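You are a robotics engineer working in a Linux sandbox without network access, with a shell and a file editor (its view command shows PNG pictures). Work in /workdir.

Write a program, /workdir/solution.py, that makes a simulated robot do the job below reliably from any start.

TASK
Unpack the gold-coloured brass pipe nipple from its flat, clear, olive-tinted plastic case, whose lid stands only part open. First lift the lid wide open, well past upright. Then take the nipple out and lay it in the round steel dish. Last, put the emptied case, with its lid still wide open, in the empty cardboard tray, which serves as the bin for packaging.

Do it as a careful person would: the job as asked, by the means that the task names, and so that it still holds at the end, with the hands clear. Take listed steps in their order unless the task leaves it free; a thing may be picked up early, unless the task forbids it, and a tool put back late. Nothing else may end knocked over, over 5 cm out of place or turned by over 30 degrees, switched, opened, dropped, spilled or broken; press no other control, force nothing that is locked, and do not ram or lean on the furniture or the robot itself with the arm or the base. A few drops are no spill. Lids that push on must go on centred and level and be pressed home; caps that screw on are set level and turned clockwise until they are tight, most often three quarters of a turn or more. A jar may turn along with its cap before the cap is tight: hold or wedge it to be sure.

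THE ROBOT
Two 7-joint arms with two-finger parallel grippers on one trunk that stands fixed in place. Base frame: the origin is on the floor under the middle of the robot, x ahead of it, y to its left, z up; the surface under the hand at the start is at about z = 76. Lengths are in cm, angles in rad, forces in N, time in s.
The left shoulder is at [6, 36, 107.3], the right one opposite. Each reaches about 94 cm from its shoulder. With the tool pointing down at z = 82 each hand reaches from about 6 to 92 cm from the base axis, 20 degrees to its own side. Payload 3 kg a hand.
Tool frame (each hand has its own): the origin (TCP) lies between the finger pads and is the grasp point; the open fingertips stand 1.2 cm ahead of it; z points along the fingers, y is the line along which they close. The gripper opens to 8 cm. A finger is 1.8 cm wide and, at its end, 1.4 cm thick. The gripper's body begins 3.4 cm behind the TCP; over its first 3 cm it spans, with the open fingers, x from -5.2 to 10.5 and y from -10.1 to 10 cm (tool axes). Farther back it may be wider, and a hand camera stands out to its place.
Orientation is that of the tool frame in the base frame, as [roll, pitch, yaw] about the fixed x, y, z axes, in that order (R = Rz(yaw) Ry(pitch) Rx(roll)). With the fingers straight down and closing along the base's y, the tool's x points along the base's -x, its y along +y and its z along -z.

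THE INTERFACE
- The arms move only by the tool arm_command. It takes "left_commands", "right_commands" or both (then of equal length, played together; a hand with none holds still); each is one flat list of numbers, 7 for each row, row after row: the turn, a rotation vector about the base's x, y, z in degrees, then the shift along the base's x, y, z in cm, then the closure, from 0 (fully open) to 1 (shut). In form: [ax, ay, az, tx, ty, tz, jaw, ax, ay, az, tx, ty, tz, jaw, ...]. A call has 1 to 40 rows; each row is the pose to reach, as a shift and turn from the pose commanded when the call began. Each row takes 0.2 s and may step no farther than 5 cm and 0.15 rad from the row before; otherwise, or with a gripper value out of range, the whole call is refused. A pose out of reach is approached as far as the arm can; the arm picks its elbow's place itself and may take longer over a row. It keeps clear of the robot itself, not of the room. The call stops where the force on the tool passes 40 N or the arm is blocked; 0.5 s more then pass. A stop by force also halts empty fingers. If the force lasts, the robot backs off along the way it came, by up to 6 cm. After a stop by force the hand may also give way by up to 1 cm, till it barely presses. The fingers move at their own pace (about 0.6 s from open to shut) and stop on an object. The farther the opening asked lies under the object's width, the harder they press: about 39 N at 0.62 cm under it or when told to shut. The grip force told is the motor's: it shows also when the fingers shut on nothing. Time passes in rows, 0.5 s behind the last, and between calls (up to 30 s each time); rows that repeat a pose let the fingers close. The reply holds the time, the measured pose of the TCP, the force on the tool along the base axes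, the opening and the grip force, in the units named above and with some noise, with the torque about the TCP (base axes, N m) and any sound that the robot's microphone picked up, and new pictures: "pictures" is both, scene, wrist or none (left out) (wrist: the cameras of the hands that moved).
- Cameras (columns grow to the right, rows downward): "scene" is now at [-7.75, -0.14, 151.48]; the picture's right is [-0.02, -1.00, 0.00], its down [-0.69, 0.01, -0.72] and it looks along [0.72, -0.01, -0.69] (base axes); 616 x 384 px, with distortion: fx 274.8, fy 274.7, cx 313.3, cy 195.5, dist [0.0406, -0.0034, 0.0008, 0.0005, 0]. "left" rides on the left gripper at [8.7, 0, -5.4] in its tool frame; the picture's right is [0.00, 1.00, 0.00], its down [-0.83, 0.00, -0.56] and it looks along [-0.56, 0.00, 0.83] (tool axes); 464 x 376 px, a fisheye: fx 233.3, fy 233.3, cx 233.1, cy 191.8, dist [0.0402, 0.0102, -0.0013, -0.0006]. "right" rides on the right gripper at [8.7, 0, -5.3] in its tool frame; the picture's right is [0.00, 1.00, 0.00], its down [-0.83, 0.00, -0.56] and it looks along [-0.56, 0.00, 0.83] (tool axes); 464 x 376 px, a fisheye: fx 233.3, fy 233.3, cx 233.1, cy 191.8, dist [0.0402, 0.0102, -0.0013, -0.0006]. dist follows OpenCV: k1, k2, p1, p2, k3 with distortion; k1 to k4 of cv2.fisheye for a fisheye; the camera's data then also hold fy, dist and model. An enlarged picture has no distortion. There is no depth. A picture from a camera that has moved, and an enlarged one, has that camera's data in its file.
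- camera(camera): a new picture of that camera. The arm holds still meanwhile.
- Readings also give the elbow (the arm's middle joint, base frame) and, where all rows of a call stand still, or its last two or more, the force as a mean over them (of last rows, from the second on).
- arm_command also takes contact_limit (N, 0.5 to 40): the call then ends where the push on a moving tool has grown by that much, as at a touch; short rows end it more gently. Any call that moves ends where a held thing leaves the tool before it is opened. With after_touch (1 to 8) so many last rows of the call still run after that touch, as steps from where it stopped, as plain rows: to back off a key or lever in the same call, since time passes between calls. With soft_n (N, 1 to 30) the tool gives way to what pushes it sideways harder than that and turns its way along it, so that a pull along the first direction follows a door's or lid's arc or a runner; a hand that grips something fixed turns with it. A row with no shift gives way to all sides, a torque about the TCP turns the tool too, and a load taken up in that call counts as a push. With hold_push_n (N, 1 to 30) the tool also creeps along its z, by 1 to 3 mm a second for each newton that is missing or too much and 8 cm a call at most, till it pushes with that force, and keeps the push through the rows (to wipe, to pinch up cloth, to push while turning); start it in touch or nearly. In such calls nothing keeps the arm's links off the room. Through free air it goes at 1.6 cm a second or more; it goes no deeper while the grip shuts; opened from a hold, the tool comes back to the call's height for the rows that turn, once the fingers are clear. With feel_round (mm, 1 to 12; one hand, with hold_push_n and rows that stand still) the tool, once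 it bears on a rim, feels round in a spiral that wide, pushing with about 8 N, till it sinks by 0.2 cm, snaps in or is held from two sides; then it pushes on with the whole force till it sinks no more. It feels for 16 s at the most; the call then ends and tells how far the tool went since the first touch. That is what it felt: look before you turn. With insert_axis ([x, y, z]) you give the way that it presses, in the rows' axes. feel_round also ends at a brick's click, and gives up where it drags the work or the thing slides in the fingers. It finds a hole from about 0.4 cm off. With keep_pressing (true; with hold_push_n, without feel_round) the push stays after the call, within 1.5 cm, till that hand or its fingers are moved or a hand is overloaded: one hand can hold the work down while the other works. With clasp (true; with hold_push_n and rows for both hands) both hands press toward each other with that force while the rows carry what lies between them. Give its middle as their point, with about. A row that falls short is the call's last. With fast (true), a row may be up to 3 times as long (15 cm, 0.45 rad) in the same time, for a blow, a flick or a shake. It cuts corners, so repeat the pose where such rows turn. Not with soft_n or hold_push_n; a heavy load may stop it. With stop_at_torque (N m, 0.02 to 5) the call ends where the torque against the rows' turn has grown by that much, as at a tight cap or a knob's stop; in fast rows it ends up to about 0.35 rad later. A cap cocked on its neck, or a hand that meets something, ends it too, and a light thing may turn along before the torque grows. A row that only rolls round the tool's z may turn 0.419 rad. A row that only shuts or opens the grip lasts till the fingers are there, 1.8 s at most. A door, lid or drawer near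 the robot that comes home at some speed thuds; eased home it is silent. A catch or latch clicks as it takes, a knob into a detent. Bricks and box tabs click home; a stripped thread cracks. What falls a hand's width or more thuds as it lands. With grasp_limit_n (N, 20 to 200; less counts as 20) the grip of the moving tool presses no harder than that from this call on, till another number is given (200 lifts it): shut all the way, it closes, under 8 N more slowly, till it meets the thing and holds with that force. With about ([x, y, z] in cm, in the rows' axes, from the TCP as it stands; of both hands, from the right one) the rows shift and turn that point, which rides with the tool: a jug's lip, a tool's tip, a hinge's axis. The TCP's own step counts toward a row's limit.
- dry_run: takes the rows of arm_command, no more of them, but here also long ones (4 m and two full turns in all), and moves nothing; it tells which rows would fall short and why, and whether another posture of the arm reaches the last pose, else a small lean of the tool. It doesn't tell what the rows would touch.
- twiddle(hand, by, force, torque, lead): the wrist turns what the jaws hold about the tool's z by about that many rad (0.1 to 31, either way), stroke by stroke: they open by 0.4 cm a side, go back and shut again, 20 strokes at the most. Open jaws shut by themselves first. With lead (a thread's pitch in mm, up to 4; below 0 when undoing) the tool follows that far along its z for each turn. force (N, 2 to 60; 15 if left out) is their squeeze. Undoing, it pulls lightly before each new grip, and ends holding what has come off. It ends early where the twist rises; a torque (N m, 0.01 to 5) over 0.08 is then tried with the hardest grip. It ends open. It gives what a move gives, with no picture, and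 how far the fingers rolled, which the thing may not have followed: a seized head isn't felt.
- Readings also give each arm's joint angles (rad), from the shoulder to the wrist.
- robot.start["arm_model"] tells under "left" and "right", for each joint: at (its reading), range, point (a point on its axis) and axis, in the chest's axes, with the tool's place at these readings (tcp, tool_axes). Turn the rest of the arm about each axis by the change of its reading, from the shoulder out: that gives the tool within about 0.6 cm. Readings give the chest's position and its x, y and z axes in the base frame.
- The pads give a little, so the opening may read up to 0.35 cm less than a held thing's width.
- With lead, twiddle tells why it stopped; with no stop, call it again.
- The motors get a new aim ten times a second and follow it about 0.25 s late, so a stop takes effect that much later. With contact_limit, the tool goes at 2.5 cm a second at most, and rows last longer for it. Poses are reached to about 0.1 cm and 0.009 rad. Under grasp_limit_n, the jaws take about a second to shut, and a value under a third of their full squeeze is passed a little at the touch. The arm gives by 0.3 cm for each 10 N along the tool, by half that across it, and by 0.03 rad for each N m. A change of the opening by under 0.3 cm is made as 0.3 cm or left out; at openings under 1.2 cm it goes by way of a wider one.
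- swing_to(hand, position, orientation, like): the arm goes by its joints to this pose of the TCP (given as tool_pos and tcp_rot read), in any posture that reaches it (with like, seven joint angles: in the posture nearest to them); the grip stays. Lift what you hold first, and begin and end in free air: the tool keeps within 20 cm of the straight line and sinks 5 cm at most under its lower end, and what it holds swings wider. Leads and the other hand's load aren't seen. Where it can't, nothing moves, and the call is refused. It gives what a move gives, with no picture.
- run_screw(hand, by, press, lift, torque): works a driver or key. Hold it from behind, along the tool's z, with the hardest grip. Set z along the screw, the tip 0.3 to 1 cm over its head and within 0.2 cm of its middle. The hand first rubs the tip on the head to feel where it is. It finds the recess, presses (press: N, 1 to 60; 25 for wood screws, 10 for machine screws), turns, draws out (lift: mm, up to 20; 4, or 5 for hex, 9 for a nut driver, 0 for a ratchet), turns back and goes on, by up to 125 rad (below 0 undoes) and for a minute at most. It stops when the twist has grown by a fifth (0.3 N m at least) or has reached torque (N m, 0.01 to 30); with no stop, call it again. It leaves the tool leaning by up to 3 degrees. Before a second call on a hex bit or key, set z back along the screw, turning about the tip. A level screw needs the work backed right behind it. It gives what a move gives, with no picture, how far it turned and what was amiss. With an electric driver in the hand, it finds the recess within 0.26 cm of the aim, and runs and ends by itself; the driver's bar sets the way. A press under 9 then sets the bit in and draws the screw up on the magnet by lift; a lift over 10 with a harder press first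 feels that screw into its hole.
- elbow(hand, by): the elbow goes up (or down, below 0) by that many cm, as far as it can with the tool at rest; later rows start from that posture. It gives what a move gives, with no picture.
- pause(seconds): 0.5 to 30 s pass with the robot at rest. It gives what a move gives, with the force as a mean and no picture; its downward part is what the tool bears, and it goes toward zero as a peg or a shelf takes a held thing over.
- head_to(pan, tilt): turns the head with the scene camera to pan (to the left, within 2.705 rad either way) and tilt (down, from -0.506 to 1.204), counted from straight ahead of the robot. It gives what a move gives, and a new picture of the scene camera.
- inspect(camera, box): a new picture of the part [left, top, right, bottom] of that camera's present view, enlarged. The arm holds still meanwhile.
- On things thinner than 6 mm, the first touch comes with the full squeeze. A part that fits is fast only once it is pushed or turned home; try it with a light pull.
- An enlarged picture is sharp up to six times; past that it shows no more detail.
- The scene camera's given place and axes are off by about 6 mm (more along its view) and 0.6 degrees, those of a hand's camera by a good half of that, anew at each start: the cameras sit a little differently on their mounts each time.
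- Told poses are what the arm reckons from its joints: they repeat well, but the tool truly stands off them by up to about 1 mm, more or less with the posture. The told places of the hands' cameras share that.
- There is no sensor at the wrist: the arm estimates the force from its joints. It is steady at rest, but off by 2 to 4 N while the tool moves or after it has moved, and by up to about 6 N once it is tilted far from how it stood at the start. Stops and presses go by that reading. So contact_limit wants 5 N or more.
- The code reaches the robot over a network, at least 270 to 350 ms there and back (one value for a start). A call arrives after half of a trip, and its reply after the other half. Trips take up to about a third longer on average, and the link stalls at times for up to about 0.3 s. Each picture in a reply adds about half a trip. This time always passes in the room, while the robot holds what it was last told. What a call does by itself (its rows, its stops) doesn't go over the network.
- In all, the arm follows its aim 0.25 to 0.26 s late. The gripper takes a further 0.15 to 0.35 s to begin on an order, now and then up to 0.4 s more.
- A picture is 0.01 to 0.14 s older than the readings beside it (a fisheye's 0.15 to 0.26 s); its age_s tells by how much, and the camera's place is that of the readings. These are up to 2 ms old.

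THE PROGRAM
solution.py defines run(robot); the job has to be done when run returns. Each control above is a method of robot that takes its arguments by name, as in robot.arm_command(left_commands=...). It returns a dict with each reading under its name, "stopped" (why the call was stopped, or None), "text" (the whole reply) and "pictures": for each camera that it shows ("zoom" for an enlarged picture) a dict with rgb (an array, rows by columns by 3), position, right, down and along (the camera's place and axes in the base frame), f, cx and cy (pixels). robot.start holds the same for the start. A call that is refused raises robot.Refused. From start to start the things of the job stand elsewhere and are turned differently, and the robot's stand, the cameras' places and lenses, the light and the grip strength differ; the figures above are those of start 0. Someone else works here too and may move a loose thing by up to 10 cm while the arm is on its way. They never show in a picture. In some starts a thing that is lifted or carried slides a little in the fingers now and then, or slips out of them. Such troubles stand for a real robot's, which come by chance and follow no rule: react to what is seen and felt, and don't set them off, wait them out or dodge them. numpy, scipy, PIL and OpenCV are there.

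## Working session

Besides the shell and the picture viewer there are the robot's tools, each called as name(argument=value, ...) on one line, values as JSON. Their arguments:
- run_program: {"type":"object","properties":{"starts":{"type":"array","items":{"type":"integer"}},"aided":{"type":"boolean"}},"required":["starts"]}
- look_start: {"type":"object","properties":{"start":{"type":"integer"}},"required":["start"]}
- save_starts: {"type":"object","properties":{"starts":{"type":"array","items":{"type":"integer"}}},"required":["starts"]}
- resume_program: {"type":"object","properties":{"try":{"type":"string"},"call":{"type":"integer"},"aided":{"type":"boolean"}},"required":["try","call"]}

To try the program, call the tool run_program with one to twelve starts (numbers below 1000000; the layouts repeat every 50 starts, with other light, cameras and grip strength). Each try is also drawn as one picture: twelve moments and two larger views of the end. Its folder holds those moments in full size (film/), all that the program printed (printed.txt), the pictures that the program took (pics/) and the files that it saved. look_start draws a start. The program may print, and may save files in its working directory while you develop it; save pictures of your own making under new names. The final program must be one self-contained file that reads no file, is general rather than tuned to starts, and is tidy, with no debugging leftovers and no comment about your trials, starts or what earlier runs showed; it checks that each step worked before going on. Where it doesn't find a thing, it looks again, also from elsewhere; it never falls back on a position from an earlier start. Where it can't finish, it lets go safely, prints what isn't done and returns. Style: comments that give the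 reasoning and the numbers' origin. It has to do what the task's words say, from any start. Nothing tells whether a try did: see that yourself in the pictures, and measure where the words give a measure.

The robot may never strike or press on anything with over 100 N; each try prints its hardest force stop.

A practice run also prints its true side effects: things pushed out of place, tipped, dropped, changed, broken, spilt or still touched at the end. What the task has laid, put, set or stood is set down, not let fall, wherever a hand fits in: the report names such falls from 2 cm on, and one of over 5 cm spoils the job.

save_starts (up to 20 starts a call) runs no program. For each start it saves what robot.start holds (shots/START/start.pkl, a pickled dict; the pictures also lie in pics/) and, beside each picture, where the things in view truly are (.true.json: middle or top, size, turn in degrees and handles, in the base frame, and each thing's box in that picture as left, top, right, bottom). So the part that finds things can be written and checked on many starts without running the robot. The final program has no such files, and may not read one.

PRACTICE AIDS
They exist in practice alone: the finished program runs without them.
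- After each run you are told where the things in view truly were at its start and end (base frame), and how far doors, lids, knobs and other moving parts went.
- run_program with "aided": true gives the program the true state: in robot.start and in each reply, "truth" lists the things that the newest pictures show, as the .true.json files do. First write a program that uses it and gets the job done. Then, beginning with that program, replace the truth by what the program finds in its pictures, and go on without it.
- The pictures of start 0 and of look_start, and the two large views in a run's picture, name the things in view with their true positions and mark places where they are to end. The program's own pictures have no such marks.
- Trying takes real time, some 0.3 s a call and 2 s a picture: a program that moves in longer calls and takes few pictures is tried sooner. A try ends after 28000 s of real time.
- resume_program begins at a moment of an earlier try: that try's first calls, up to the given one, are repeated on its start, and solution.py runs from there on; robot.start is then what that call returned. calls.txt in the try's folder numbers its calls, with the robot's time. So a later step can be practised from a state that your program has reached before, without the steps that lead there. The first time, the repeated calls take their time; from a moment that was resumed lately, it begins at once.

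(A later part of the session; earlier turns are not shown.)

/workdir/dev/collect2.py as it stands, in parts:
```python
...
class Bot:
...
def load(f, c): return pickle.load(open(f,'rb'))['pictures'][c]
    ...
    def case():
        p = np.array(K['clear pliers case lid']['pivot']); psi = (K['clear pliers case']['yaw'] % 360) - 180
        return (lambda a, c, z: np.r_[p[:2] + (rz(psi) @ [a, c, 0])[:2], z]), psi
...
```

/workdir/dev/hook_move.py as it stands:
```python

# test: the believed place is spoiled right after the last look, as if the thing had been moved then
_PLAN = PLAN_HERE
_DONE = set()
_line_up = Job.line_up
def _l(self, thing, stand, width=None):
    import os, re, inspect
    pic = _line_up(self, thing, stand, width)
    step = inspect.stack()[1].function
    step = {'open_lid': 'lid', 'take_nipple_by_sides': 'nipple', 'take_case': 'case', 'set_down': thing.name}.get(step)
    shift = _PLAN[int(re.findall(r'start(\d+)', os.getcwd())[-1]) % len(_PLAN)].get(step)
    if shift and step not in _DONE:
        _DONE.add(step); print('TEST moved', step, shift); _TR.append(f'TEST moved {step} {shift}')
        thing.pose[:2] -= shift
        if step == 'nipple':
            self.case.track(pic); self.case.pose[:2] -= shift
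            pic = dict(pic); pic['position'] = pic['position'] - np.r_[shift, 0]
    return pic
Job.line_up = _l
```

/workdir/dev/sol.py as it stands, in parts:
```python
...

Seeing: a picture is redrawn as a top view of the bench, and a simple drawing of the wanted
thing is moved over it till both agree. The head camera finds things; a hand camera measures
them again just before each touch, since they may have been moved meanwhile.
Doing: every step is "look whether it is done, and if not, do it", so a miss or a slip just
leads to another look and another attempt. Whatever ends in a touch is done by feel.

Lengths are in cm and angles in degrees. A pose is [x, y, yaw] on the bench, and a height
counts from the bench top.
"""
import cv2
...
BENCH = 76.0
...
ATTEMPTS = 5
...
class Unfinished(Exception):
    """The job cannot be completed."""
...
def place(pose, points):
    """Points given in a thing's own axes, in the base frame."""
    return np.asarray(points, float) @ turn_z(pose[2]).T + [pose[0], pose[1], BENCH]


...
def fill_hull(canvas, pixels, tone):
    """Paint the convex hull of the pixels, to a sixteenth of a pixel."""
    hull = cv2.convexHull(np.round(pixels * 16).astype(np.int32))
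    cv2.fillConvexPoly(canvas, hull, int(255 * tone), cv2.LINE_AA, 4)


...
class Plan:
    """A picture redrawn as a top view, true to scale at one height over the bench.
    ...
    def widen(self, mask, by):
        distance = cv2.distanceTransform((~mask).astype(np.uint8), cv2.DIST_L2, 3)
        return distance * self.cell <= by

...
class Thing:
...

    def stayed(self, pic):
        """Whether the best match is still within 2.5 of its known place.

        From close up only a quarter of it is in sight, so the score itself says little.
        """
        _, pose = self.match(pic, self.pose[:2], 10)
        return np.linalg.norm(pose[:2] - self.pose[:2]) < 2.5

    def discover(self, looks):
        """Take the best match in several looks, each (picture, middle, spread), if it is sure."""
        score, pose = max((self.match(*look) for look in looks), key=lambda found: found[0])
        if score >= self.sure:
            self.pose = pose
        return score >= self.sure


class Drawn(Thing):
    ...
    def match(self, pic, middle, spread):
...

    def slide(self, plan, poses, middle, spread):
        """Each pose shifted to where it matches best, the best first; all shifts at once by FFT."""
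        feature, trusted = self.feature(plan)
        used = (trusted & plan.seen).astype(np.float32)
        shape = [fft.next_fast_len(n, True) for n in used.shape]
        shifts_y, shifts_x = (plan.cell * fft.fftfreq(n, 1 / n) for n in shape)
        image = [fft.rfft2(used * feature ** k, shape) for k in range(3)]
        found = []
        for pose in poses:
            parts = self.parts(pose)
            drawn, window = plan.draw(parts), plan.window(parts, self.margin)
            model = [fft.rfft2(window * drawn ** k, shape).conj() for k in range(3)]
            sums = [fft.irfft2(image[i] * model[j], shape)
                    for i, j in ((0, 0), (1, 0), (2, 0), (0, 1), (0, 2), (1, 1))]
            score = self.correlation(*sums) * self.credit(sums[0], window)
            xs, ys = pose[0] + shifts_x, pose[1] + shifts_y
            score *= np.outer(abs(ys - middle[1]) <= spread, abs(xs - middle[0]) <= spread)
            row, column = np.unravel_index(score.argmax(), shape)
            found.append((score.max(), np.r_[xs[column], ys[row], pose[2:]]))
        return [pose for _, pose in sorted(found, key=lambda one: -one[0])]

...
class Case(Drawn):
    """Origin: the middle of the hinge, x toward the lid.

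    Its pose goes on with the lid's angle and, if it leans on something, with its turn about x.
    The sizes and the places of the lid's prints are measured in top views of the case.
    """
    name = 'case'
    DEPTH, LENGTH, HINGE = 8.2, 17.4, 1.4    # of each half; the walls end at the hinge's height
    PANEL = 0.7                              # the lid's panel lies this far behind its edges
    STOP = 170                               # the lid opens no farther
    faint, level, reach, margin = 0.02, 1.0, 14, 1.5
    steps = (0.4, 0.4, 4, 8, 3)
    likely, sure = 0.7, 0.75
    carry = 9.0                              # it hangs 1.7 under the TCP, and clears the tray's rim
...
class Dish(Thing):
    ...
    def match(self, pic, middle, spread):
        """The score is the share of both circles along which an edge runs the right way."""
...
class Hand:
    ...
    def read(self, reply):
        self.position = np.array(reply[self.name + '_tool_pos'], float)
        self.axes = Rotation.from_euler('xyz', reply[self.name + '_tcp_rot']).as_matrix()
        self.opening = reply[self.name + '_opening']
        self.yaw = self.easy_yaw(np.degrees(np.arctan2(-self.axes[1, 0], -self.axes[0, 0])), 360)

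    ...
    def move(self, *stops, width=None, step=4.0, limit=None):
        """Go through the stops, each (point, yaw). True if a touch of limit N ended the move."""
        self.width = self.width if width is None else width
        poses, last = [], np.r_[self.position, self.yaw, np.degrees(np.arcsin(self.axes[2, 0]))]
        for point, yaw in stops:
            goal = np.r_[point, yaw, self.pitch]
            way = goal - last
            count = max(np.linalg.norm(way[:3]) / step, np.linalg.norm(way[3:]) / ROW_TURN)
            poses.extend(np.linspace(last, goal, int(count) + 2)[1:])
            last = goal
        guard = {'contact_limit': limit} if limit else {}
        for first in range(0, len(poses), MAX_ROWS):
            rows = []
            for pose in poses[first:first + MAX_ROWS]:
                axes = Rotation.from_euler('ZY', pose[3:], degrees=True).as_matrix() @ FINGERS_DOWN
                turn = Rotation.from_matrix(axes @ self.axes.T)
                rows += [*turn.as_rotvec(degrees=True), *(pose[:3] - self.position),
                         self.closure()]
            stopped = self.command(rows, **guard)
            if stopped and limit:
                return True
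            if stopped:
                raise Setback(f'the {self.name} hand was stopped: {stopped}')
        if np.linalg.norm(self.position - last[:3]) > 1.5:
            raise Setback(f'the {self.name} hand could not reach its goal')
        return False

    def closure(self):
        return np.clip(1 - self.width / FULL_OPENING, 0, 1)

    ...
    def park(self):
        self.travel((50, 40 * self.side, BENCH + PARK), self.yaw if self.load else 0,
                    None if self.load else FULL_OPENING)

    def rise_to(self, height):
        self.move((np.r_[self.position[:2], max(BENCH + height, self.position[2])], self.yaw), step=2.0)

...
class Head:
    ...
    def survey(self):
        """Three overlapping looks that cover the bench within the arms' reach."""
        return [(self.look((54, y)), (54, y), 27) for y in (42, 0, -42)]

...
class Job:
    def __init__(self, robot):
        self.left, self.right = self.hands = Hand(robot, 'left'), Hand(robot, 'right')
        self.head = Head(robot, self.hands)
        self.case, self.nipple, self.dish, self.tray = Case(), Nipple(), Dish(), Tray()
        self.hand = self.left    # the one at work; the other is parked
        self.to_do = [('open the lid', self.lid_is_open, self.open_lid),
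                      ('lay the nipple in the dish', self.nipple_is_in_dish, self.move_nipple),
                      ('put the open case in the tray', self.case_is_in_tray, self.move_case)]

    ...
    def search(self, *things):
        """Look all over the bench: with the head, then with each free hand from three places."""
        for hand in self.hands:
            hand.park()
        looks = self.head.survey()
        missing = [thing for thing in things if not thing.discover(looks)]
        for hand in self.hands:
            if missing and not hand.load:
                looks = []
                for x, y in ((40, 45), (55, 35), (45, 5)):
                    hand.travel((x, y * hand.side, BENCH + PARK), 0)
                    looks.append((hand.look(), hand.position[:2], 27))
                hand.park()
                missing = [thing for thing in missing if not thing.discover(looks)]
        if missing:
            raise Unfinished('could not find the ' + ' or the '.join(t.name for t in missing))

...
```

View /workdir/runs/022_start150/film.png

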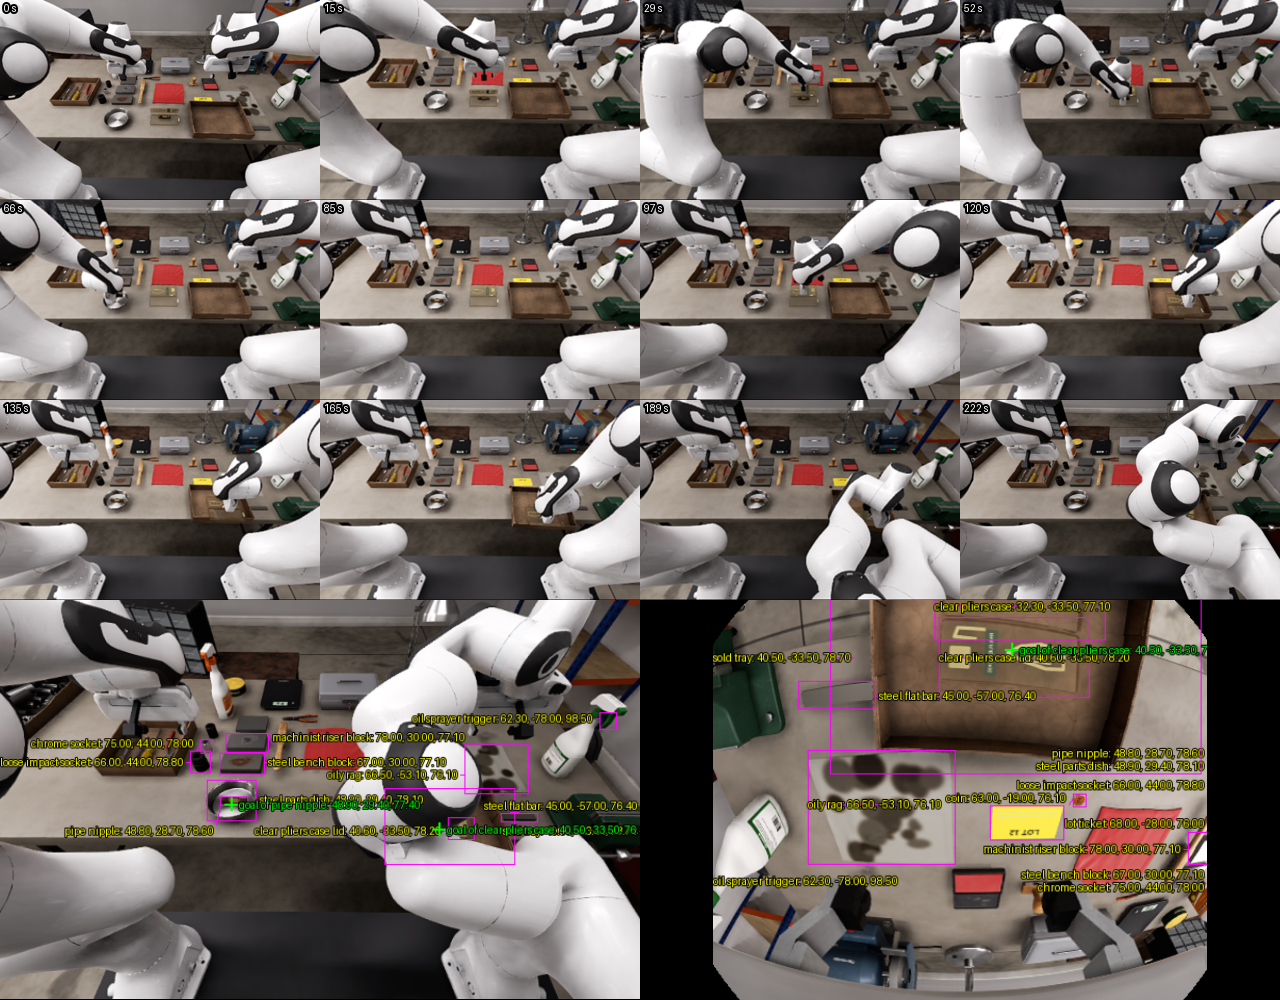

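```bash
cd /workdir; cat > dev/t_close.py <<'E'
import sys, pickle, glob, numpy as np, cv2
sys.path.insert(0,'dev'); import sol
np.set_printoptions(suppress=True, precision=1)
for f in sorted(glob.glob('runs/02[12]*/see.pkl')):
    L=pickle.load(open(f,'rb')); last={}
    for e in L:
        sp = 5 if '021_' in f else 10
        if e['spread']==sp and e['name'] in ('case','tray'):
            T=dict(case=sol.Case,tray=sol.Tray)[e['name']]()
            out=[]
            for sh in ((0,0),(4,0),(0,4),(8,0),(-8,0),(0,8),(0,-8)):
                pose=np.r_[e['middle']+sh,last[e['name']][2:]]
                plan=sol.Plan(e['pic'],pose,10+T.reach,T.reach/40,T.level)
                p,=T.slide(plan,[pose],pose[:2],10)
                out.append(f"{np.linalg.norm(p[:2]-pose[:2]):.1f}({np.linalg.norm(pose[:2]-e['truth'][:2]):.1f})")
            print(f[-20:-8],e['name'],e['clock'],*out)
        elif e['score']>0.65 and e['spread']<27: last[e['name']]=e['pose']
E
python dev/t_close.py
```

```text
021_start122 tray 134.5 1.5(0.6) 5.4(4.1) 3.6(3.4) 9.5(8.1) 6.8(7.9) 7.5(7.4) 8.9(8.6)
021_start122 case 149.2 0.4(0.3) 4.2(4.2) 4.2(3.9) 8.4(8.2) 8.0(7.8) 8.8(7.9) 8.8(8.1)
021_start122 tray 159.0 0.7(0.8) 3.4(3.6) 4.1(3.4) 7.4(7.6) 8.1(8.5) 8.1(7.4) 8.1(8.7)
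021_start122 case 173.6 0.4(0.3) 4.2(4.3) 4.2(3.9) 8.4(8.3) 8.0(7.7) 8.8(7.9) 8.8(8.1)
021_start122 tray 194.8 0.0(0.8) 4.0(3.6) 4.0(3.4) 7.4(7.6) 8.1(8.5) 7.4(7.4) 8.1(8.7)
021_start124 tray 139.7 1.5(0.8) 3.6(3.3) 2.8(3.7) 7.5(7.3) 8.2(8.7) 6.1(7.7) 9.5(8.4)
021_start124 case 155.1 0.0(0.4) 3.9(4.0) 4.2(3.6) 7.7(8.0) 8.0(8.0) 8.4(7.6) 8.8(8.4)
021_start124 tray 165.1 0.0(0.8) 3.4(3.3) 4.1(3.7) 7.4(7.3) 8.1(8.7) 8.1(7.6) 7.4(8.4)
021_start124 case 180.0 0.3(0.3) 3.9(4.0) 4.2(3.7) 7.7(8.0) 8.0(8.0) 8.4(7.7) 8.8(8.3)
021_start124 tray 201.5 0.0(0.9) 4.0(3.2) 4.1(3.7) 8.1(7.2) 8.1(8.8) 8.1(7.7) 7.4(8.4)
021_start126 tray 130.8 1.0(0.7) 3.4(3.5) 2.8(3.6) 7.5(7.5) 8.2(8.5) 6.8(7.6) 8.8(8.5)
021_start126 case 145.4 0.4(0.2) 4.2(4.0) 4.2(3.8) 8.1(8.0) 7.7(8.0) 8.8(7.8) 8.8(8.2)
021_start126 tray 155.0 0.0(0.7) 4.0(3.5) 4.0(3.6) 8.1(7.5) 8.1(8.5) 8.1(7.6) 8.1(8.4)
021_start126 case 169.3 0.4(0.2) 4.2(3.9) 4.2(3.8) 8.1(7.9) 7.7(8.1) 8.8(7.8) 8.8(8.2)
021_start126 tray 190.6 0.0(0.6) 4.0(3.6) 4.0(3.7) 8.1(7.6) 8.1(8.5) 7.4(7.7) 8.1(8.3)
022_start150 case 106.1 9.1(8.0) 9.8(12.0) 10.2(8.9) 9.8(16.0) 1.8(0.1) 12.6(11.3) 12.1(11.3)
022_start150 tray 127.3 2.7(2.6) 6.8(6.6) 4.9(4.5) 9.5(10.6) 5.4(5.4) 8.5(8.1) 7.7(8.7)
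022_start150 tray 141.3 1.4(1.9) 5.4(5.9) 4.3(4.1) 9.5(9.9) 6.8(6.2) 8.2(7.9) 7.5(8.5)
022_start150 tray 153.0 4.7(0.8) 8.1(4.7) 5.7(3.7) 8.1(8.7) 3.4(7.3) 8.1(7.7) 9.4(8.4)
022_start150 tray 164.6 3.4(0.5) 7.4(4.4) 4.8(3.7) 8.1(8.4) 4.7(7.6) 8.1(7.7) 8.8(8.4)
022_start150 case 206.1 2.7(1.1) 3.0(2.9) 6.5(4.0) 6.3(6.9) 11.9(9.1) 7.5(7.9) 6.5(8.2)
022_start151 case 130.9 0.4(0.1) 3.9(4.0) 4.2(3.9) 8.1(8.0) 7.7(8.0) 8.4(7.9) 8.4(8.1)
022_start151 tray 152.3 0.0(0.4) 4.0(3.6) 4.0(3.9) 7.4(7.6) 8.1(8.4) 7.4(7.9) 8.1(8.2)
022_start151 tray 165.3 0.0(0.5) 4.1(3.5) 4.1(3.9) 7.4(7.5) 8.1(8.5) 7.4(7.9) 8.1(8.2)
022_start152 case 148.1 0.4(0.3) 4.2(4.3) 4.2(4.0) 8.4(8.3) 7.7(7.7) 8.8(8.0) 8.4(8.0)
022_start152 tray 169.1 0.0(0.8) 3.4(3.6) 4.1(3.3) 7.4(7.6) 8.1(8.5) 8.1(7.3) 7.4(8.7)
022_start152 tray 181.4 0.7(0.8) 3.4(3.6) 4.1(3.4) 7.4(7.6) 8.1(8.5) 8.1(7.4) 7.4(8.7)
022_start153 case 121.6 0.4(0.2) 4.2(4.0) 4.2(3.8) 8.4(8.0) 8.0(8.0) 8.8(7.8) 8.4(8.2)
022_start153 tray 142.9 0.0(0.1) 4.0(4.1) 4.1(3.9) 8.1(8.1) 8.1(7.9) 8.1(7.9) 7.4(8.1)
022_start154 case 107.9 0.4(0.4) 4.2(4.2) 4.2(3.7) 8.4(8.2) 7.7(7.8) 8.8(7.7) 8.4(8.4)
022_start154 tray 129.4 6.8(6.5) 9.5(10.5) 7.9(7.6) 9.5(14.5) 0.7(1.5) 10.5(10.3) 10.0(10.4)
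022_start154 tray 144.5 0.0(0.6) 4.0(3.4) 4.0(4.0) 8.1(7.4) 8.1(8.6) 8.1(7.9) 8.1(8.1)
```

```bash
cd /workdir; python - <<'E'
s=open('dev/sol.py').read()
old=s[s.index("    def stayed(self, pic):"):s.index("    def discover(self, looks):")]
new='''    def stayed(self, pic):
        """Whether a picture taken at the touch still shows it within 2.5 of its known place.

        Much of it is out of sight then, so the score says little and only the place is used.
        """
        return np.linalg.norm(self.glimpse(pic)[:2] - self.pose[:2]) < 2.5

    def glimpse(self, pic):
        return self.match(pic, self.pose[:2], 10)[1]

'''
s=s.replace(old,new)
old='''    def slide(self, plan, poses, middle, spread):'''
new='''    def glimpse(self, pic):
        """Too little is in sight to tell its turn, so the known pose is only shifted."""
        plan = Plan(pic, self.pose, 10 + self.reach, self.reach / 40, self.level)
        return self.slide(plan, [self.pose], self.pose[:2], 10)[0]

    def slide(self, plan, poses, middle, spread):'''
s=s.replace(old,new)
open('dev/sol.py','w').write(s)
E
(cat dev/sol.py dev/debug_tail.py; sed "s/PLAN_HERE/[dict(case=(-8,0)),dict(case=(0,6)),dict(nipple=(-5,0)),dict(dish=(0,9)),dict(tray=(0,-7))]/" dev/hook_move.py) > solution.py; python -c "import solution"
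```

```text
(no output)
```

run_program(starts=[155,156,157,158,159], aided=true)

```text
start 155: the program ran to its end; ended at 175 s after 82 calls; force stops 0; side effects: none; picture: runs/023_start155/film.png
truly, at the start (base frame, cm): clear pliers case lid middle [53.3, 0.0, 81.6], turned to 71.0 degrees (shut 0.0, open 170.0); pipe nipple middle [51.7, -0.1, 77.4], turned -90.0 degrees; dish top [45.1, 27.4, 77.4], turned -13.0 degrees; clear pliers case middle [49.8, -0.4, 76.7], turned -180.0 degrees; sold tray top [50.0, -33.0, 76.5], turned 0.0 degrees; coin middle [63.0, -19.0, 76.1], turned -90.0 degrees; lot ticket middle [68.0, -28.0, 76.0], turned -90.0 degrees; steel parts dish middle [45.1, 27.4, 78.1], turned -13.0 degrees; rubber stamp middle [86.0, -23.0, 79.9], turned -90.0 degrees; sold tray middle [50.0, -33.0, 78.9], turned 0.0 degrees; steel bench block middle [67.0, 30.0, 77.1], turned -90.0 degrees; microfibre cloth middle [76.2, -3.2, 76.3], its own corners [[64.8, 8.6, 76.3], [64.3, -13.9, 76.3], [86.9, -14.5, 76.3], [87.4, 7.9, 76.4]], 100% lying open; ink pad middle [87.0, -36.0, 76.8], turned -90.0 degrees; wire brush middle [75.0, 17.0, 78.0], turned 0.0 degrees; loose impact socket middle [66.0, 44.0, 78.8], turned -90.0 degrees; machinist riser block middle [78.0, 30.0, 77.1], turned -90.0 degrees
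truly, at the end (base frame, cm): clear pliers case lid middle [53.8, -33.1, 77.9], turned to 170.0 degrees (shut 0.0, open 170.0); pipe nipple middle [45.2, 27.2, 78.6], turned -90.0 degrees; dish top [45.1, 27.4, 77.4], turned -13.0 degrees; clear pliers case middle [45.5, -33.5, 77.1], turned 179.0 degrees; sold tray top [50.0, -33.0, 76.5], turned 0.0 degrees; sold tray middle [50.0, -33.0, 78.8], turned 0.0 degrees; loose impact socket middle [66.0, 44.0, 78.8], turned -90.0 degrees; steel parts dish middle [45.1, 27.4, 78.1], turned -13.0 degrees; steel flat bar middle [45.0, -57.0, 76.4], turned -90.0 degrees; steel bench block middle [67.0, 30.0, 77.1], turned -90.0 degrees; oily rag middle [66.9, -53.3, 76.1], its own corners [[55.1, -41.3, 76.1], [55.0, -65.1, 76.1], [78.3, -65.6, 76.1], [79.0, -41.6, 76.1]], 100% lying open; lot ticket middle [68.0, -28.0, 76.0], turned -90.0 degrees; chrome socket middle [75.0, 44.0, 78.0], turned -90.0 degrees; oil sprayer trigger middle [62.3, -78.0, 98.5], turned to -0.0 degrees (shut 0.0, open 20.0); machinist riser block middle [78.0, 30.0, 77.1], turned -90.0 degrees; pliers handle middle [75.6, 55.3, 77.0], turned to 0.8 degrees (shut 0.0, open 32.0)
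truly, parts that move: clear pliers case lid turns from 0 (shut) to 170 (open) degrees: 71 at the start, 71 to 170 on the way, 170 at the end; pliers handle turns from 0 (shut) to 32 (open) degrees: 0.8 at the start, 0.8 to 1.2 on the way, 0.8 at the end; oil sprayer trigger turns from 0 (shut) to 20 (open) degrees: -0 at the start, -0 to -0 on the way, -0 at the end; vice jaw slides from 0 (shut) to 80 (open) mm: 0 at the start, 0 to 0 on the way, 0 at the end
TEST moved case (-8, 0)
While trying to put the open case in the tray: the case did not seem to lie round the fingers.
Done: the nipple lies in the dish and the open case in the tray.

start 156: the program ran to its end; ended at 174 s after 80 calls; force stops 0; side effects: none; picture: runs/023_start156/film.png
truly, at the start (base frame, cm): clear pliers case lid middle [53.3, -5.0, 81.6], turned to 71.0 degrees (shut 0.0, open 170.0); pipe nipple middle [51.7, -5.1, 77.4], turned -90.0 degrees; dish top [50.6, 44.8, 77.4], turned -20.0 degrees; clear pliers case middle [49.8, -5.4, 76.7], turned -180.0 degrees; sold tray top [50.0, -38.0, 76.5], turned 0.0 degrees; steel bench block middle [67.0, 25.0, 77.1], turned -90.0 degrees; loose impact socket middle [66.0, 39.0, 78.8], turned -90.0 degrees; coin middle [63.0, -24.0, 76.1], turned -90.0 degrees; machinist riser block middle [78.0, 25.0, 77.1], turned -90.0 degrees; spray bottle trigger middle [94.3, 37.0, 98.5], turned to -0.0 degrees (shut 0.0, open 20.0); wire brush middle [75.0, 12.0, 78.0], turned 0.0 degrees; lot ticket middle [68.0, -33.0, 76.0], turned -90.0 degrees; chrome socket middle [75.0, 39.0, 78.0], turned -90.0 degrees; sold tray middle [50.0, -38.0, 78.9], turned 0.0 degrees; greasy socket middle [83.0, 39.0, 78.5], turned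 -90.0 degrees; microfibre cloth middle [76.2, -8.2, 76.3], its own corners [[64.8, 3.6, 76.3], [64.3, -18.9, 76.3], [86.9, -19.5, 76.3], [87.4, 2.9, 76.4]], 100% lying open
truly, at the end (base frame, cm): clear pliers case lid middle [53.9, -37.9, 77.9], turned to 170.0 degrees (shut 0.0, open 170.0); pipe nipple middle [50.4, 44.3, 78.6], turned -89.0 degrees; dish top [50.6, 44.8, 77.4], turned -20.0 degrees; clear pliers case middle [45.6, -38.1, 77.1], turned 179.0 degrees; sold tray top [50.0, -38.0, 76.5], turned 0.0 degrees; sold tray middle [50.0, -38.0, 78.8], turned 0.0 degrees; steel parts dish middle [50.6, 44.8, 78.1], turned -20.0 degrees; loose impact socket middle [66.0, 39.0, 78.8], turned -90.0 degrees; lot ticket middle [68.0, -33.0, 76.0], turned -90.0 degrees; steel bench block middle [67.0, 25.0, 77.1], turned -90.0 degrees; steel flat bar middle [45.0, -62.0, 76.4], turned -90.0 degrees; chrome socket middle [75.0, 39.0, 78.0], turned -90.0 degrees; oily rag middle [66.9, -58.3, 76.1], its own corners [[55.1, -46.3, 76.1], [55.0, -70.1, 76.1], [78.3, -70.6, 76.1], [79.0, -46.6, 76.1]], 100% lying open; flat screwdriver middle [74.5, 59.0, 77.6], turned 0.0 degrees; pliers handle middle [75.6, 50.3, 77.0], turned to 0.8 degrees (shut 0.0, open 32.0); combination pliers middle [74.4, 52.6, 76.9], turned 0.0 degrees
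truly, parts that move: clear pliers case lid turns from 0 (shut) to 170 (open) degrees: 71 at the start, 71 to 170 on the way, 170 at the end; spray bottle trigger turns from 0 (shut) to 20 (open) degrees: -0 at the start, -0 to -0 on the way, -0 at the end; pliers handle turns from 0 (shut) to 32 (open) degrees: 0.8 at the start, 0.8 to 1.2 on the way, 0.8 at the end
TEST moved case (0, 6)
While trying to put the open case in the tray: the case did not seem to lie round the fingers.
Done: the nipple lies in the dish and the open case in the tray.

start 157: the program ran to its end; ended at 179 s after 80 calls; force stops 0; side effects: none; picture: runs/023_start157/film.png
truly, at the start (base frame, cm): clear pliers case lid middle [58.3, 0.0, 81.6], turned to 71.0 degrees (shut 0.0, open 170.0); pipe nipple middle [56.7, -0.1, 77.4], turned -90.0 degrees; dish top [55.8, 47.1, 77.4], turned -103.0 degrees; clear pliers case middle [54.8, -0.4, 76.7], turned -180.0 degrees; sold tray top [55.0, -33.0, 76.5], turned 0.0 degrees; sold tray middle [55.0, -33.0, 78.9], turned 0.0 degrees; steel parts dish middle [55.8, 47.1, 78.1], turned -103.0 degrees; steel bench block middle [72.0, 30.0, 77.1], turned -90.0 degrees; lot ticket middle [73.0, -28.0, 76.0], turned -90.0 degrees; loose impact socket middle [71.0, 44.0, 78.8], turned -90.0 degrees
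truly, at the end (base frame, cm): clear pliers case lid middle [59.3, -33.2, 77.9], turned to 170.0 degrees (shut 0.0, open 170.0); pipe nipple middle [55.8, 46.4, 78.6], turned -91.0 degrees; dish top [55.8, 47.1, 77.4], turned -103.0 degrees; clear pliers case middle [51.0, -33.6, 77.2], turned 180.0 degrees; sold tray top [55.0, -33.0, 76.5], turned 0.0 degrees; sold tray middle [55.0, -33.0, 78.8], turned 0.0 degrees; steel parts dish middle [55.8, 47.1, 78.1], turned -103.0 degrees; steel flat bar middle [50.0, -57.0, 76.4], turned -90.0 degrees; loose impact socket middle [71.0, 44.0, 78.8], turned -90.0 degrees; steel bench block middle [72.0, 30.0, 77.1], turned -90.0 degrees; oily rag middle [72.0, -53.3, 76.1], its own corners [[60.1, -41.3, 76.1], [60.0, -65.1, 76.1], [83.4, -65.6, 76.1], [84.0, -41.6, 76.1]], 100% lying open; lot ticket middle [73.0, -28.0, 76.0], turned -90.0 degrees; chrome socket middle [80.0, 44.0, 78.0], turned -90.0 degrees; oil sprayer trigger middle [67.3, -78.0, 98.5], turned to -0.0 degrees (shut 0.0, open 20.0); vice jaw middle [42.6, -76.0, 83.0], slid to 0.0 (shut 0.0, open 8.0); flat screwdriver middle [79.5, 64.0, 77.6], turned 0.0 degrees
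truly, parts that move: clear pliers case lid turns from 0 (shut) to 170 (open) degrees: 71 at the start, 71 to 170 on the way, 170 at the end; pliers handle turns from 0 (shut) to 32 (open) degrees: 0.8 at the start, 0.8 to 1.2 on the way, 0.8 at the end; oil sprayer trigger turns from 0 (shut) to 20 (open) degrees: -0 at the start, -0 to -0 on the way, -0 at the end; vice jaw slides from 0 (shut) to 80 (open) mm: 0 at the start, 0 to 0 on the way, 0 at the end
TEST moved nipple (-5, 0)
While trying to lay the nipple in the dish: the fingers missed the nipple.
Done: the nipple lies in the dish and the open case in the tray.

start 158: the program ran to its end; ended at 155 s after 73 calls; force stops 0; side effects: none; picture: runs/023_start158/film.png
truly, at the start (base frame, cm): clear pliers case lid middle [48.3, -5.0, 81.6], turned to 71.0 degrees (shut 0.0, open 170.0); pipe nipple middle [46.7, -5.1, 77.4], turned -90.0 degrees; dish top [42.4, 26.5, 77.4], turned -103.0 degrees; clear pliers case middle [44.8, -5.4, 76.7], turned -180.0 degrees; sold tray top [45.0, -38.0, 76.5], turned 0.0 degrees; spray bottle trigger middle [89.3, 37.0, 98.5], turned to -0.0 degrees (shut 0.0, open 20.0); coin middle [58.0, -24.0, 76.1], turned -90.0 degrees; lot ticket middle [63.0, -33.0, 76.0], turned -90.0 degrees; steel bench block middle [62.0, 25.0, 77.1], turned -90.0 degrees; sold tray middle [45.0, -38.0, 78.9], turned 0.0 degrees; machinist riser block middle [73.0, 25.0, 77.1], turned -90.0 degrees; loose impact socket middle [61.0, 39.0, 78.8], turned -90.0 degrees; chrome socket middle [70.0, 39.0, 78.0], turned -90.0 degrees; wire brush middle [70.0, 12.0, 78.0], turned 0.0 degrees; greasy socket middle [78.0, 39.0, 78.5], turned -90.0 degrees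; rubber stamp middle [81.0, -28.0, 79.9], turned -90.0 degrees
truly, at the end (base frame, cm): clear pliers case lid middle [48.9, -38.2, 77.9], turned to 170.0 degrees (shut 0.0, open 170.0); pipe nipple middle [42.4, 26.1, 78.6], turned -90.0 degrees; dish top [42.4, 26.5, 77.4], turned -103.0 degrees; clear pliers case middle [40.6, -38.4, 77.1], turned 179.0 degrees; sold tray top [45.0, -38.0, 76.5], turned 0.0 degrees; sold tray middle [45.0, -38.0, 78.8], turned 0.0 degrees; loose impact socket middle [61.0, 39.0, 78.8], turned -90.0 degrees; steel parts dish middle [42.4, 26.5, 78.1], turned -103.0 degrees; lot ticket middle [63.0, -33.0, 76.0], turned -90.0 degrees; chrome socket middle [70.0, 39.0, 78.0], turned -90.0 degrees; steel bench block middle [62.0, 25.0, 77.1], turned -90.0 degrees; oily rag middle [62.0, -58.3, 76.1], its own corners [[50.1, -46.3, 76.1], [50.0, -70.1, 76.1], [73.4, -70.6, 76.1], [74.0, -46.6, 76.1]], 100% lying open; pliers handle middle [70.6, 50.3, 77.0], turned to 0.8 degrees (shut 0.0, open 32.0); flat screwdriver middle [69.5, 59.0, 77.6], turned 0.0 degrees; combination pliers middle [69.4, 52.6, 76.9], turned 0.0 degrees; steel flat bar middle [40.0, -62.0, 76.4], turned -90.0 degrees
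truly, parts that move: clear pliers case lid turns from 0 (shut) to 170 (open) degrees: 71 at the start, 71 to 170 on the way, 170 at the end; spray bottle trigger turns from 0 (shut) to 20 (open) degrees: -0 at the start, -0 to -0 on the way, -0 at the end; pliers handle turns from 0 (shut) to 32 (open) degrees: 0.8 at the start, 0.8 to 1.2 on the way, 0.8 at the end; oil sprayer trigger turns from 0 (shut) to 20 (open) degrees: -0 at the start, -0 to -0 on the way, -0 at the end
TEST moved dish (0, 9)
While trying to lay the nipple in the dish: the nipple did not seem to rest in the dish.
Done: the nipple lies in the dish and the open case in the tray.

start 159: the program ran to its end; ended at 155 s after 74 calls; force stops 0; side effects: none; picture: runs/023_start159/film.png
truly, at the start (base frame, cm): clear pliers case lid middle [53.3, 5.0, 81.6], turned to 71.0 degrees (shut 0.0, open 170.0); pipe nipple middle [51.7, 4.9, 77.4], turned -90.0 degrees; dish top [49.9, 40.3, 77.4], turned 12.0 degrees; clear pliers case middle [49.8, 4.6, 76.7], turned -180.0 degrees; sold tray top [50.0, -28.0, 76.5], turned 0.0 degrees; sold tray middle [50.0, -28.0, 78.9], turned 0.0 degrees; steel bench block middle [67.0, 35.0, 77.1], turned -90.0 degrees; steel parts dish middle [49.9, 40.3, 78.1], turned 12.0 degrees; coin middle [63.0, -14.0, 76.1], turned -90.0 degrees; loose impact socket middle [66.0, 49.0, 78.8], turned -90.0 degrees; lot ticket middle [68.0, -23.0, 76.0], turned -90.0 degrees; machinist riser block middle [78.0, 35.0, 77.1], turned -90.0 degrees; wire brush middle [75.0, 22.0, 78.0], turned 0.0 degrees; chrome socket middle [75.0, 49.0, 78.0], turned -90.0 degrees; spray bottle trigger middle [94.3, 47.0, 98.5], turned to -0.0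 degrees (shut 0.0, open 20.0); greasy socket middle [83.0, 49.0, 78.5], turned -90.0 degrees
truly, at the end (base frame, cm): clear pliers case lid middle [54.3, -28.4, 77.9], turned to 170.0 degrees (shut 0.0, open 170.0); pipe nipple middle [50.0, 39.9, 78.6], turned -88.0 degrees; dish top [49.9, 40.3, 77.4], turned 12.0 degrees; clear pliers case middle [46.0, -28.6, 77.2], turned 179.0 degrees; sold tray top [50.0, -28.0, 76.5], turned 0.0 degrees; steel parts dish middle [49.9, 40.3, 78.1], turned 12.0 degrees; sold tray middle [50.0, -28.0, 78.8], turned 0.0 degrees; steel flat bar middle [45.0, -52.0, 76.4], turned -90.0 degrees; loose impact socket middle [66.0, 49.0, 78.8], turned -90.0 degrees; steel bench block middle [67.0, 35.0, 77.1], turned -90.0 degrees; oily rag middle [66.9, -48.3, 76.1], its own corners [[55.1, -36.3, 76.1], [55.0, -60.1, 76.1], [78.3, -60.6, 76.1], [79.0, -36.6, 76.1]], 100% lying open; oil sprayer trigger middle [62.3, -73.0, 98.5], turned to -0.0 degrees (shut 0.0, open 20.0); chrome socket middle [75.0, 49.0, 78.0], turned -90.0 degrees; lot ticket middle [68.0, -23.0, 76.0], turned -90.0 degrees; machinist riser block middle [78.0, 35.0, 77.1], turned -90.0 degrees; vice jaw middle [37.5, -71.0, 83.0], slid to 0.0 (shut 0.0, open 8.0)
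truly, parts that move: clear pliers case lid turns from 0 (shut) to 170 (open) degrees: 71 at the start, 71 to 170 on the way, 170 at the end; spray bottle trigger turns from 0 (shut) to 20 (open) degrees: -0 at the start, -0 to -0 on the way, -0 at the end; pliers handle turns from 0 (shut) to 32 (open) degrees: 0.8 at the start, 0.8 to 1.2 on the way, 0.8 at the end; oil sprayer trigger turns from 0 (shut) to 20 (open) degrees: -0 at the start, -0 to -0 on the way, -0 at the end; vice jaw slides from 0 (shut) to 80 (open) mm: 0 at the start, 0 to 0 on the way, 0 at the end
TEST moved tray (0, -7)
While trying to put the open case in the tray: the case did not seem to rest in the tray.
Done: the nipple lies in the dish and the open case in the tray.
```

```bash
cd /workdir; awk 'length>100 {print FILENAME": "FNR": "length": "$0}' dev/sol.py; python -m pyflakes dev/sol.py 2>&1 | head; python -m pycodestyle --max-line-length=100 dev/sol.py 2>&1 | head
```

```text
dev/sol.py: 131: 101:             fill_hull(canvas, (self.eye[:2] + rays[:, :2] * stretch - self.corner) / self.cell, tone)
dev/sol.py: 249: 105:         variances = np.maximum(ff - f * f / n, self.faint ** 2 * n) * np.maximum(dd - d * d / n, n / 100)
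dev/sol.py: 386: 102:         return np.clip((plan.red - 0.04) / 0.12, 0, 1), ~plan.widen(plan.dark | (plan.red > 0.7), 0.8)
dev/sol.py: 411: 101:             edge = plan.seen * abs(slope) ** 2 / (abs(slope) ** 2 + 0.2 ** 2)    # grain is under 0.2
dev/sol.py: 414: 102:             # Together these multiples of the angle pass edges within 15 degrees, dark side in or out.
dev/sol.py: 511: 104:         self.move((np.r_[self.position[:2], max(BENCH + height, self.position[2])], self.yaw), step=2.0)
dev/sol.py: 516: 101:         step = np.clip((self.position[2] - goal[2]) / 20, 0.1, 0.25)    # slowest near the hard bench
dev/sol.py: 890: 101:         hand.rise_to(floor + 0.35)    # so that the gripper's body will stay just over the tray's rim
python3.13: No module named pyflakes
python3.13: No module named pycodestyle
```

```bash
cd /workdir; cp dev/sol.py dev/sol_v3.py; python - <<'E'
s=open('dev/sol.py').read()
def rep(a,b):
    global s
    assert s.count(a)==1,(s.count(a),a)
    s=s.replace(a,b)
rep('''Seeing: a picture is redrawn as a top view of the bench, and a simple drawing of the wanted
thing is moved over it till both agree. The head camera finds things; a hand camera measures
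them again just before each touch, since they may have been moved meanwhile.
''','''Seeing: a picture is redrawn as a top view of the bench, and a simple drawing of the wanted
thing (of the dish, its outline) is moved over it till both agree. The head camera finds things;
a hand camera measures them again just before each touch, since they may have been moved.
''')
rep('''Lengths are in cm and angles in degrees. A pose is [x, y, yaw] on the bench, and a height
counts from the bench top.
''','''Lengths are in cm and angles in degrees. A pose is [x, y, yaw] on the bench, and a height
counts from the bench top. The things' sizes and colours are measured in top views of them.
''')
rep('''    Its pose goes on with the lid's angle and, if it leans on something, with its turn about x.
    The sizes and the places of the lid's prints are measured in top views of the case.
''','''    Its pose goes on with the lid's angle and, if it leans on something, with its turn about x.
''')
rep('''            fill_hull(canvas, (self.eye[:2] + rays[:, :2] * stretch - self.corner) / self.cell, tone)
''','''            spots = self.eye[:2] + rays[:, :2] * stretch
            fill_hull(canvas, (spots - self.corner) / self.cell, tone)
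''')
rep('''        variances = np.maximum(ff - f * f / n, self.faint ** 2 * n) * np.maximum(dd - d * d / n, n / 100)
        return (fd - f * d / n) / np.sqrt(variances)
''','''        of_feature = np.maximum(ff - f * f / n, self.faint ** 2 * n)
        of_drawing = np.maximum(dd - d * d / n, n / 100)
        return (fd - f * d / n) / np.sqrt(of_feature * of_drawing)
''')
rep('''        return np.clip((plan.red - 0.04) / 0.12, 0, 1), ~plan.widen(plan.dark | (plan.red > 0.7), 0.8)
''','''        swamped = plan.dark | (plan.red > 0.7)
        return np.clip((plan.red - 0.04) / 0.12, 0, 1), ~plan.widen(swamped, 0.8)
''')
rep('''            edge = plan.seen * abs(slope) ** 2 / (abs(slope) ** 2 + 0.2 ** 2)    # grain is under 0.2
''','''            grain = 0.2    # the slope that a picture's noise stays under
            edge = plan.seen * abs(slope) ** 2 / (abs(slope) ** 2 + grain ** 2)
''')
rep('''            # Together these multiples of the angle pass edges within 15 degrees, dark side in or out.
''','''            # These multiples of the angle pass edges within 15 degrees, dark side in or out.
''')
rep('''        self.move((np.r_[self.position[:2], max(BENCH + height, self.position[2])], self.yaw), step=2.0)
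''','''        goal = np.r_[self.position[:2], max(BENCH + height, self.position[2])]
        self.move((goal, self.yaw), step=2.0)
''')
rep('''        step = np.clip((self.position[2] - goal[2]) / 20, 0.1, 0.25)    # slowest near the hard bench
''','''        # A stop takes 0.25 s, so a short way down to the hard bench goes at 0.5 cm/s only.
        step = np.clip((self.position[2] - goal[2]) / 20, 0.1, 0.25)
''')
rep('''        hand.rise_to(floor + 0.35)    # so that the gripper's body will stay just over the tray's rim
''','''        hand.rise_to(floor + 0.35)    # so the gripper's body will stay just over the tray's rim
''')
rep('''        self.hand = self.left    # the one at work; the other is parked
''','''        self.hand = self.left    # the one at work; the other is parked
        self.searches = 0
''')
rep('''        for hand in self.hands:
            hand.park()
        looks = self.head.survey()
''','''        self.searches += 1
        if self.searches > ATTEMPTS:
            raise Unfinished(f'the {things[0].name} keeps being lost from sight')
        for hand in self.hands:
            hand.park()
        looks = self.head.survey()
''')
rep('''                rows += [*turn.as_rotvec(degrees=True), *(pose[:3] - self.position),
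                         self.closure()]
''','''                rows += [*turn.as_rotvec(degrees=True), *(pose[:3] - self.position), self.closure()]
''')
open('dev/sol.py','w').write(s)
E
awk 'length>100 {print FILENAME": "FNR": "length": "$0}' dev/sol.py; cp dev/sol.py solution.py; python -c "import solution"; grep -n -i "start\b\|trial\|debug\|TEST\|truth\|open(" solution.py
```

```text
232:    def refine(self, plan, start):
234:        window = plan.window(self.parts(start), self.margin)
242:        simplex = np.vstack([start, start + np.diag(self.steps[:len(start)])])
243:        best = optimize.minimize(misfit, start, method='Nelder-Mead', options=dict(
286:    def wide_open(self):
445:        self.read(robot.start)
447:        self.calibrate(robot.start['pictures'][name])
752:    def lid_is_open(self):
```

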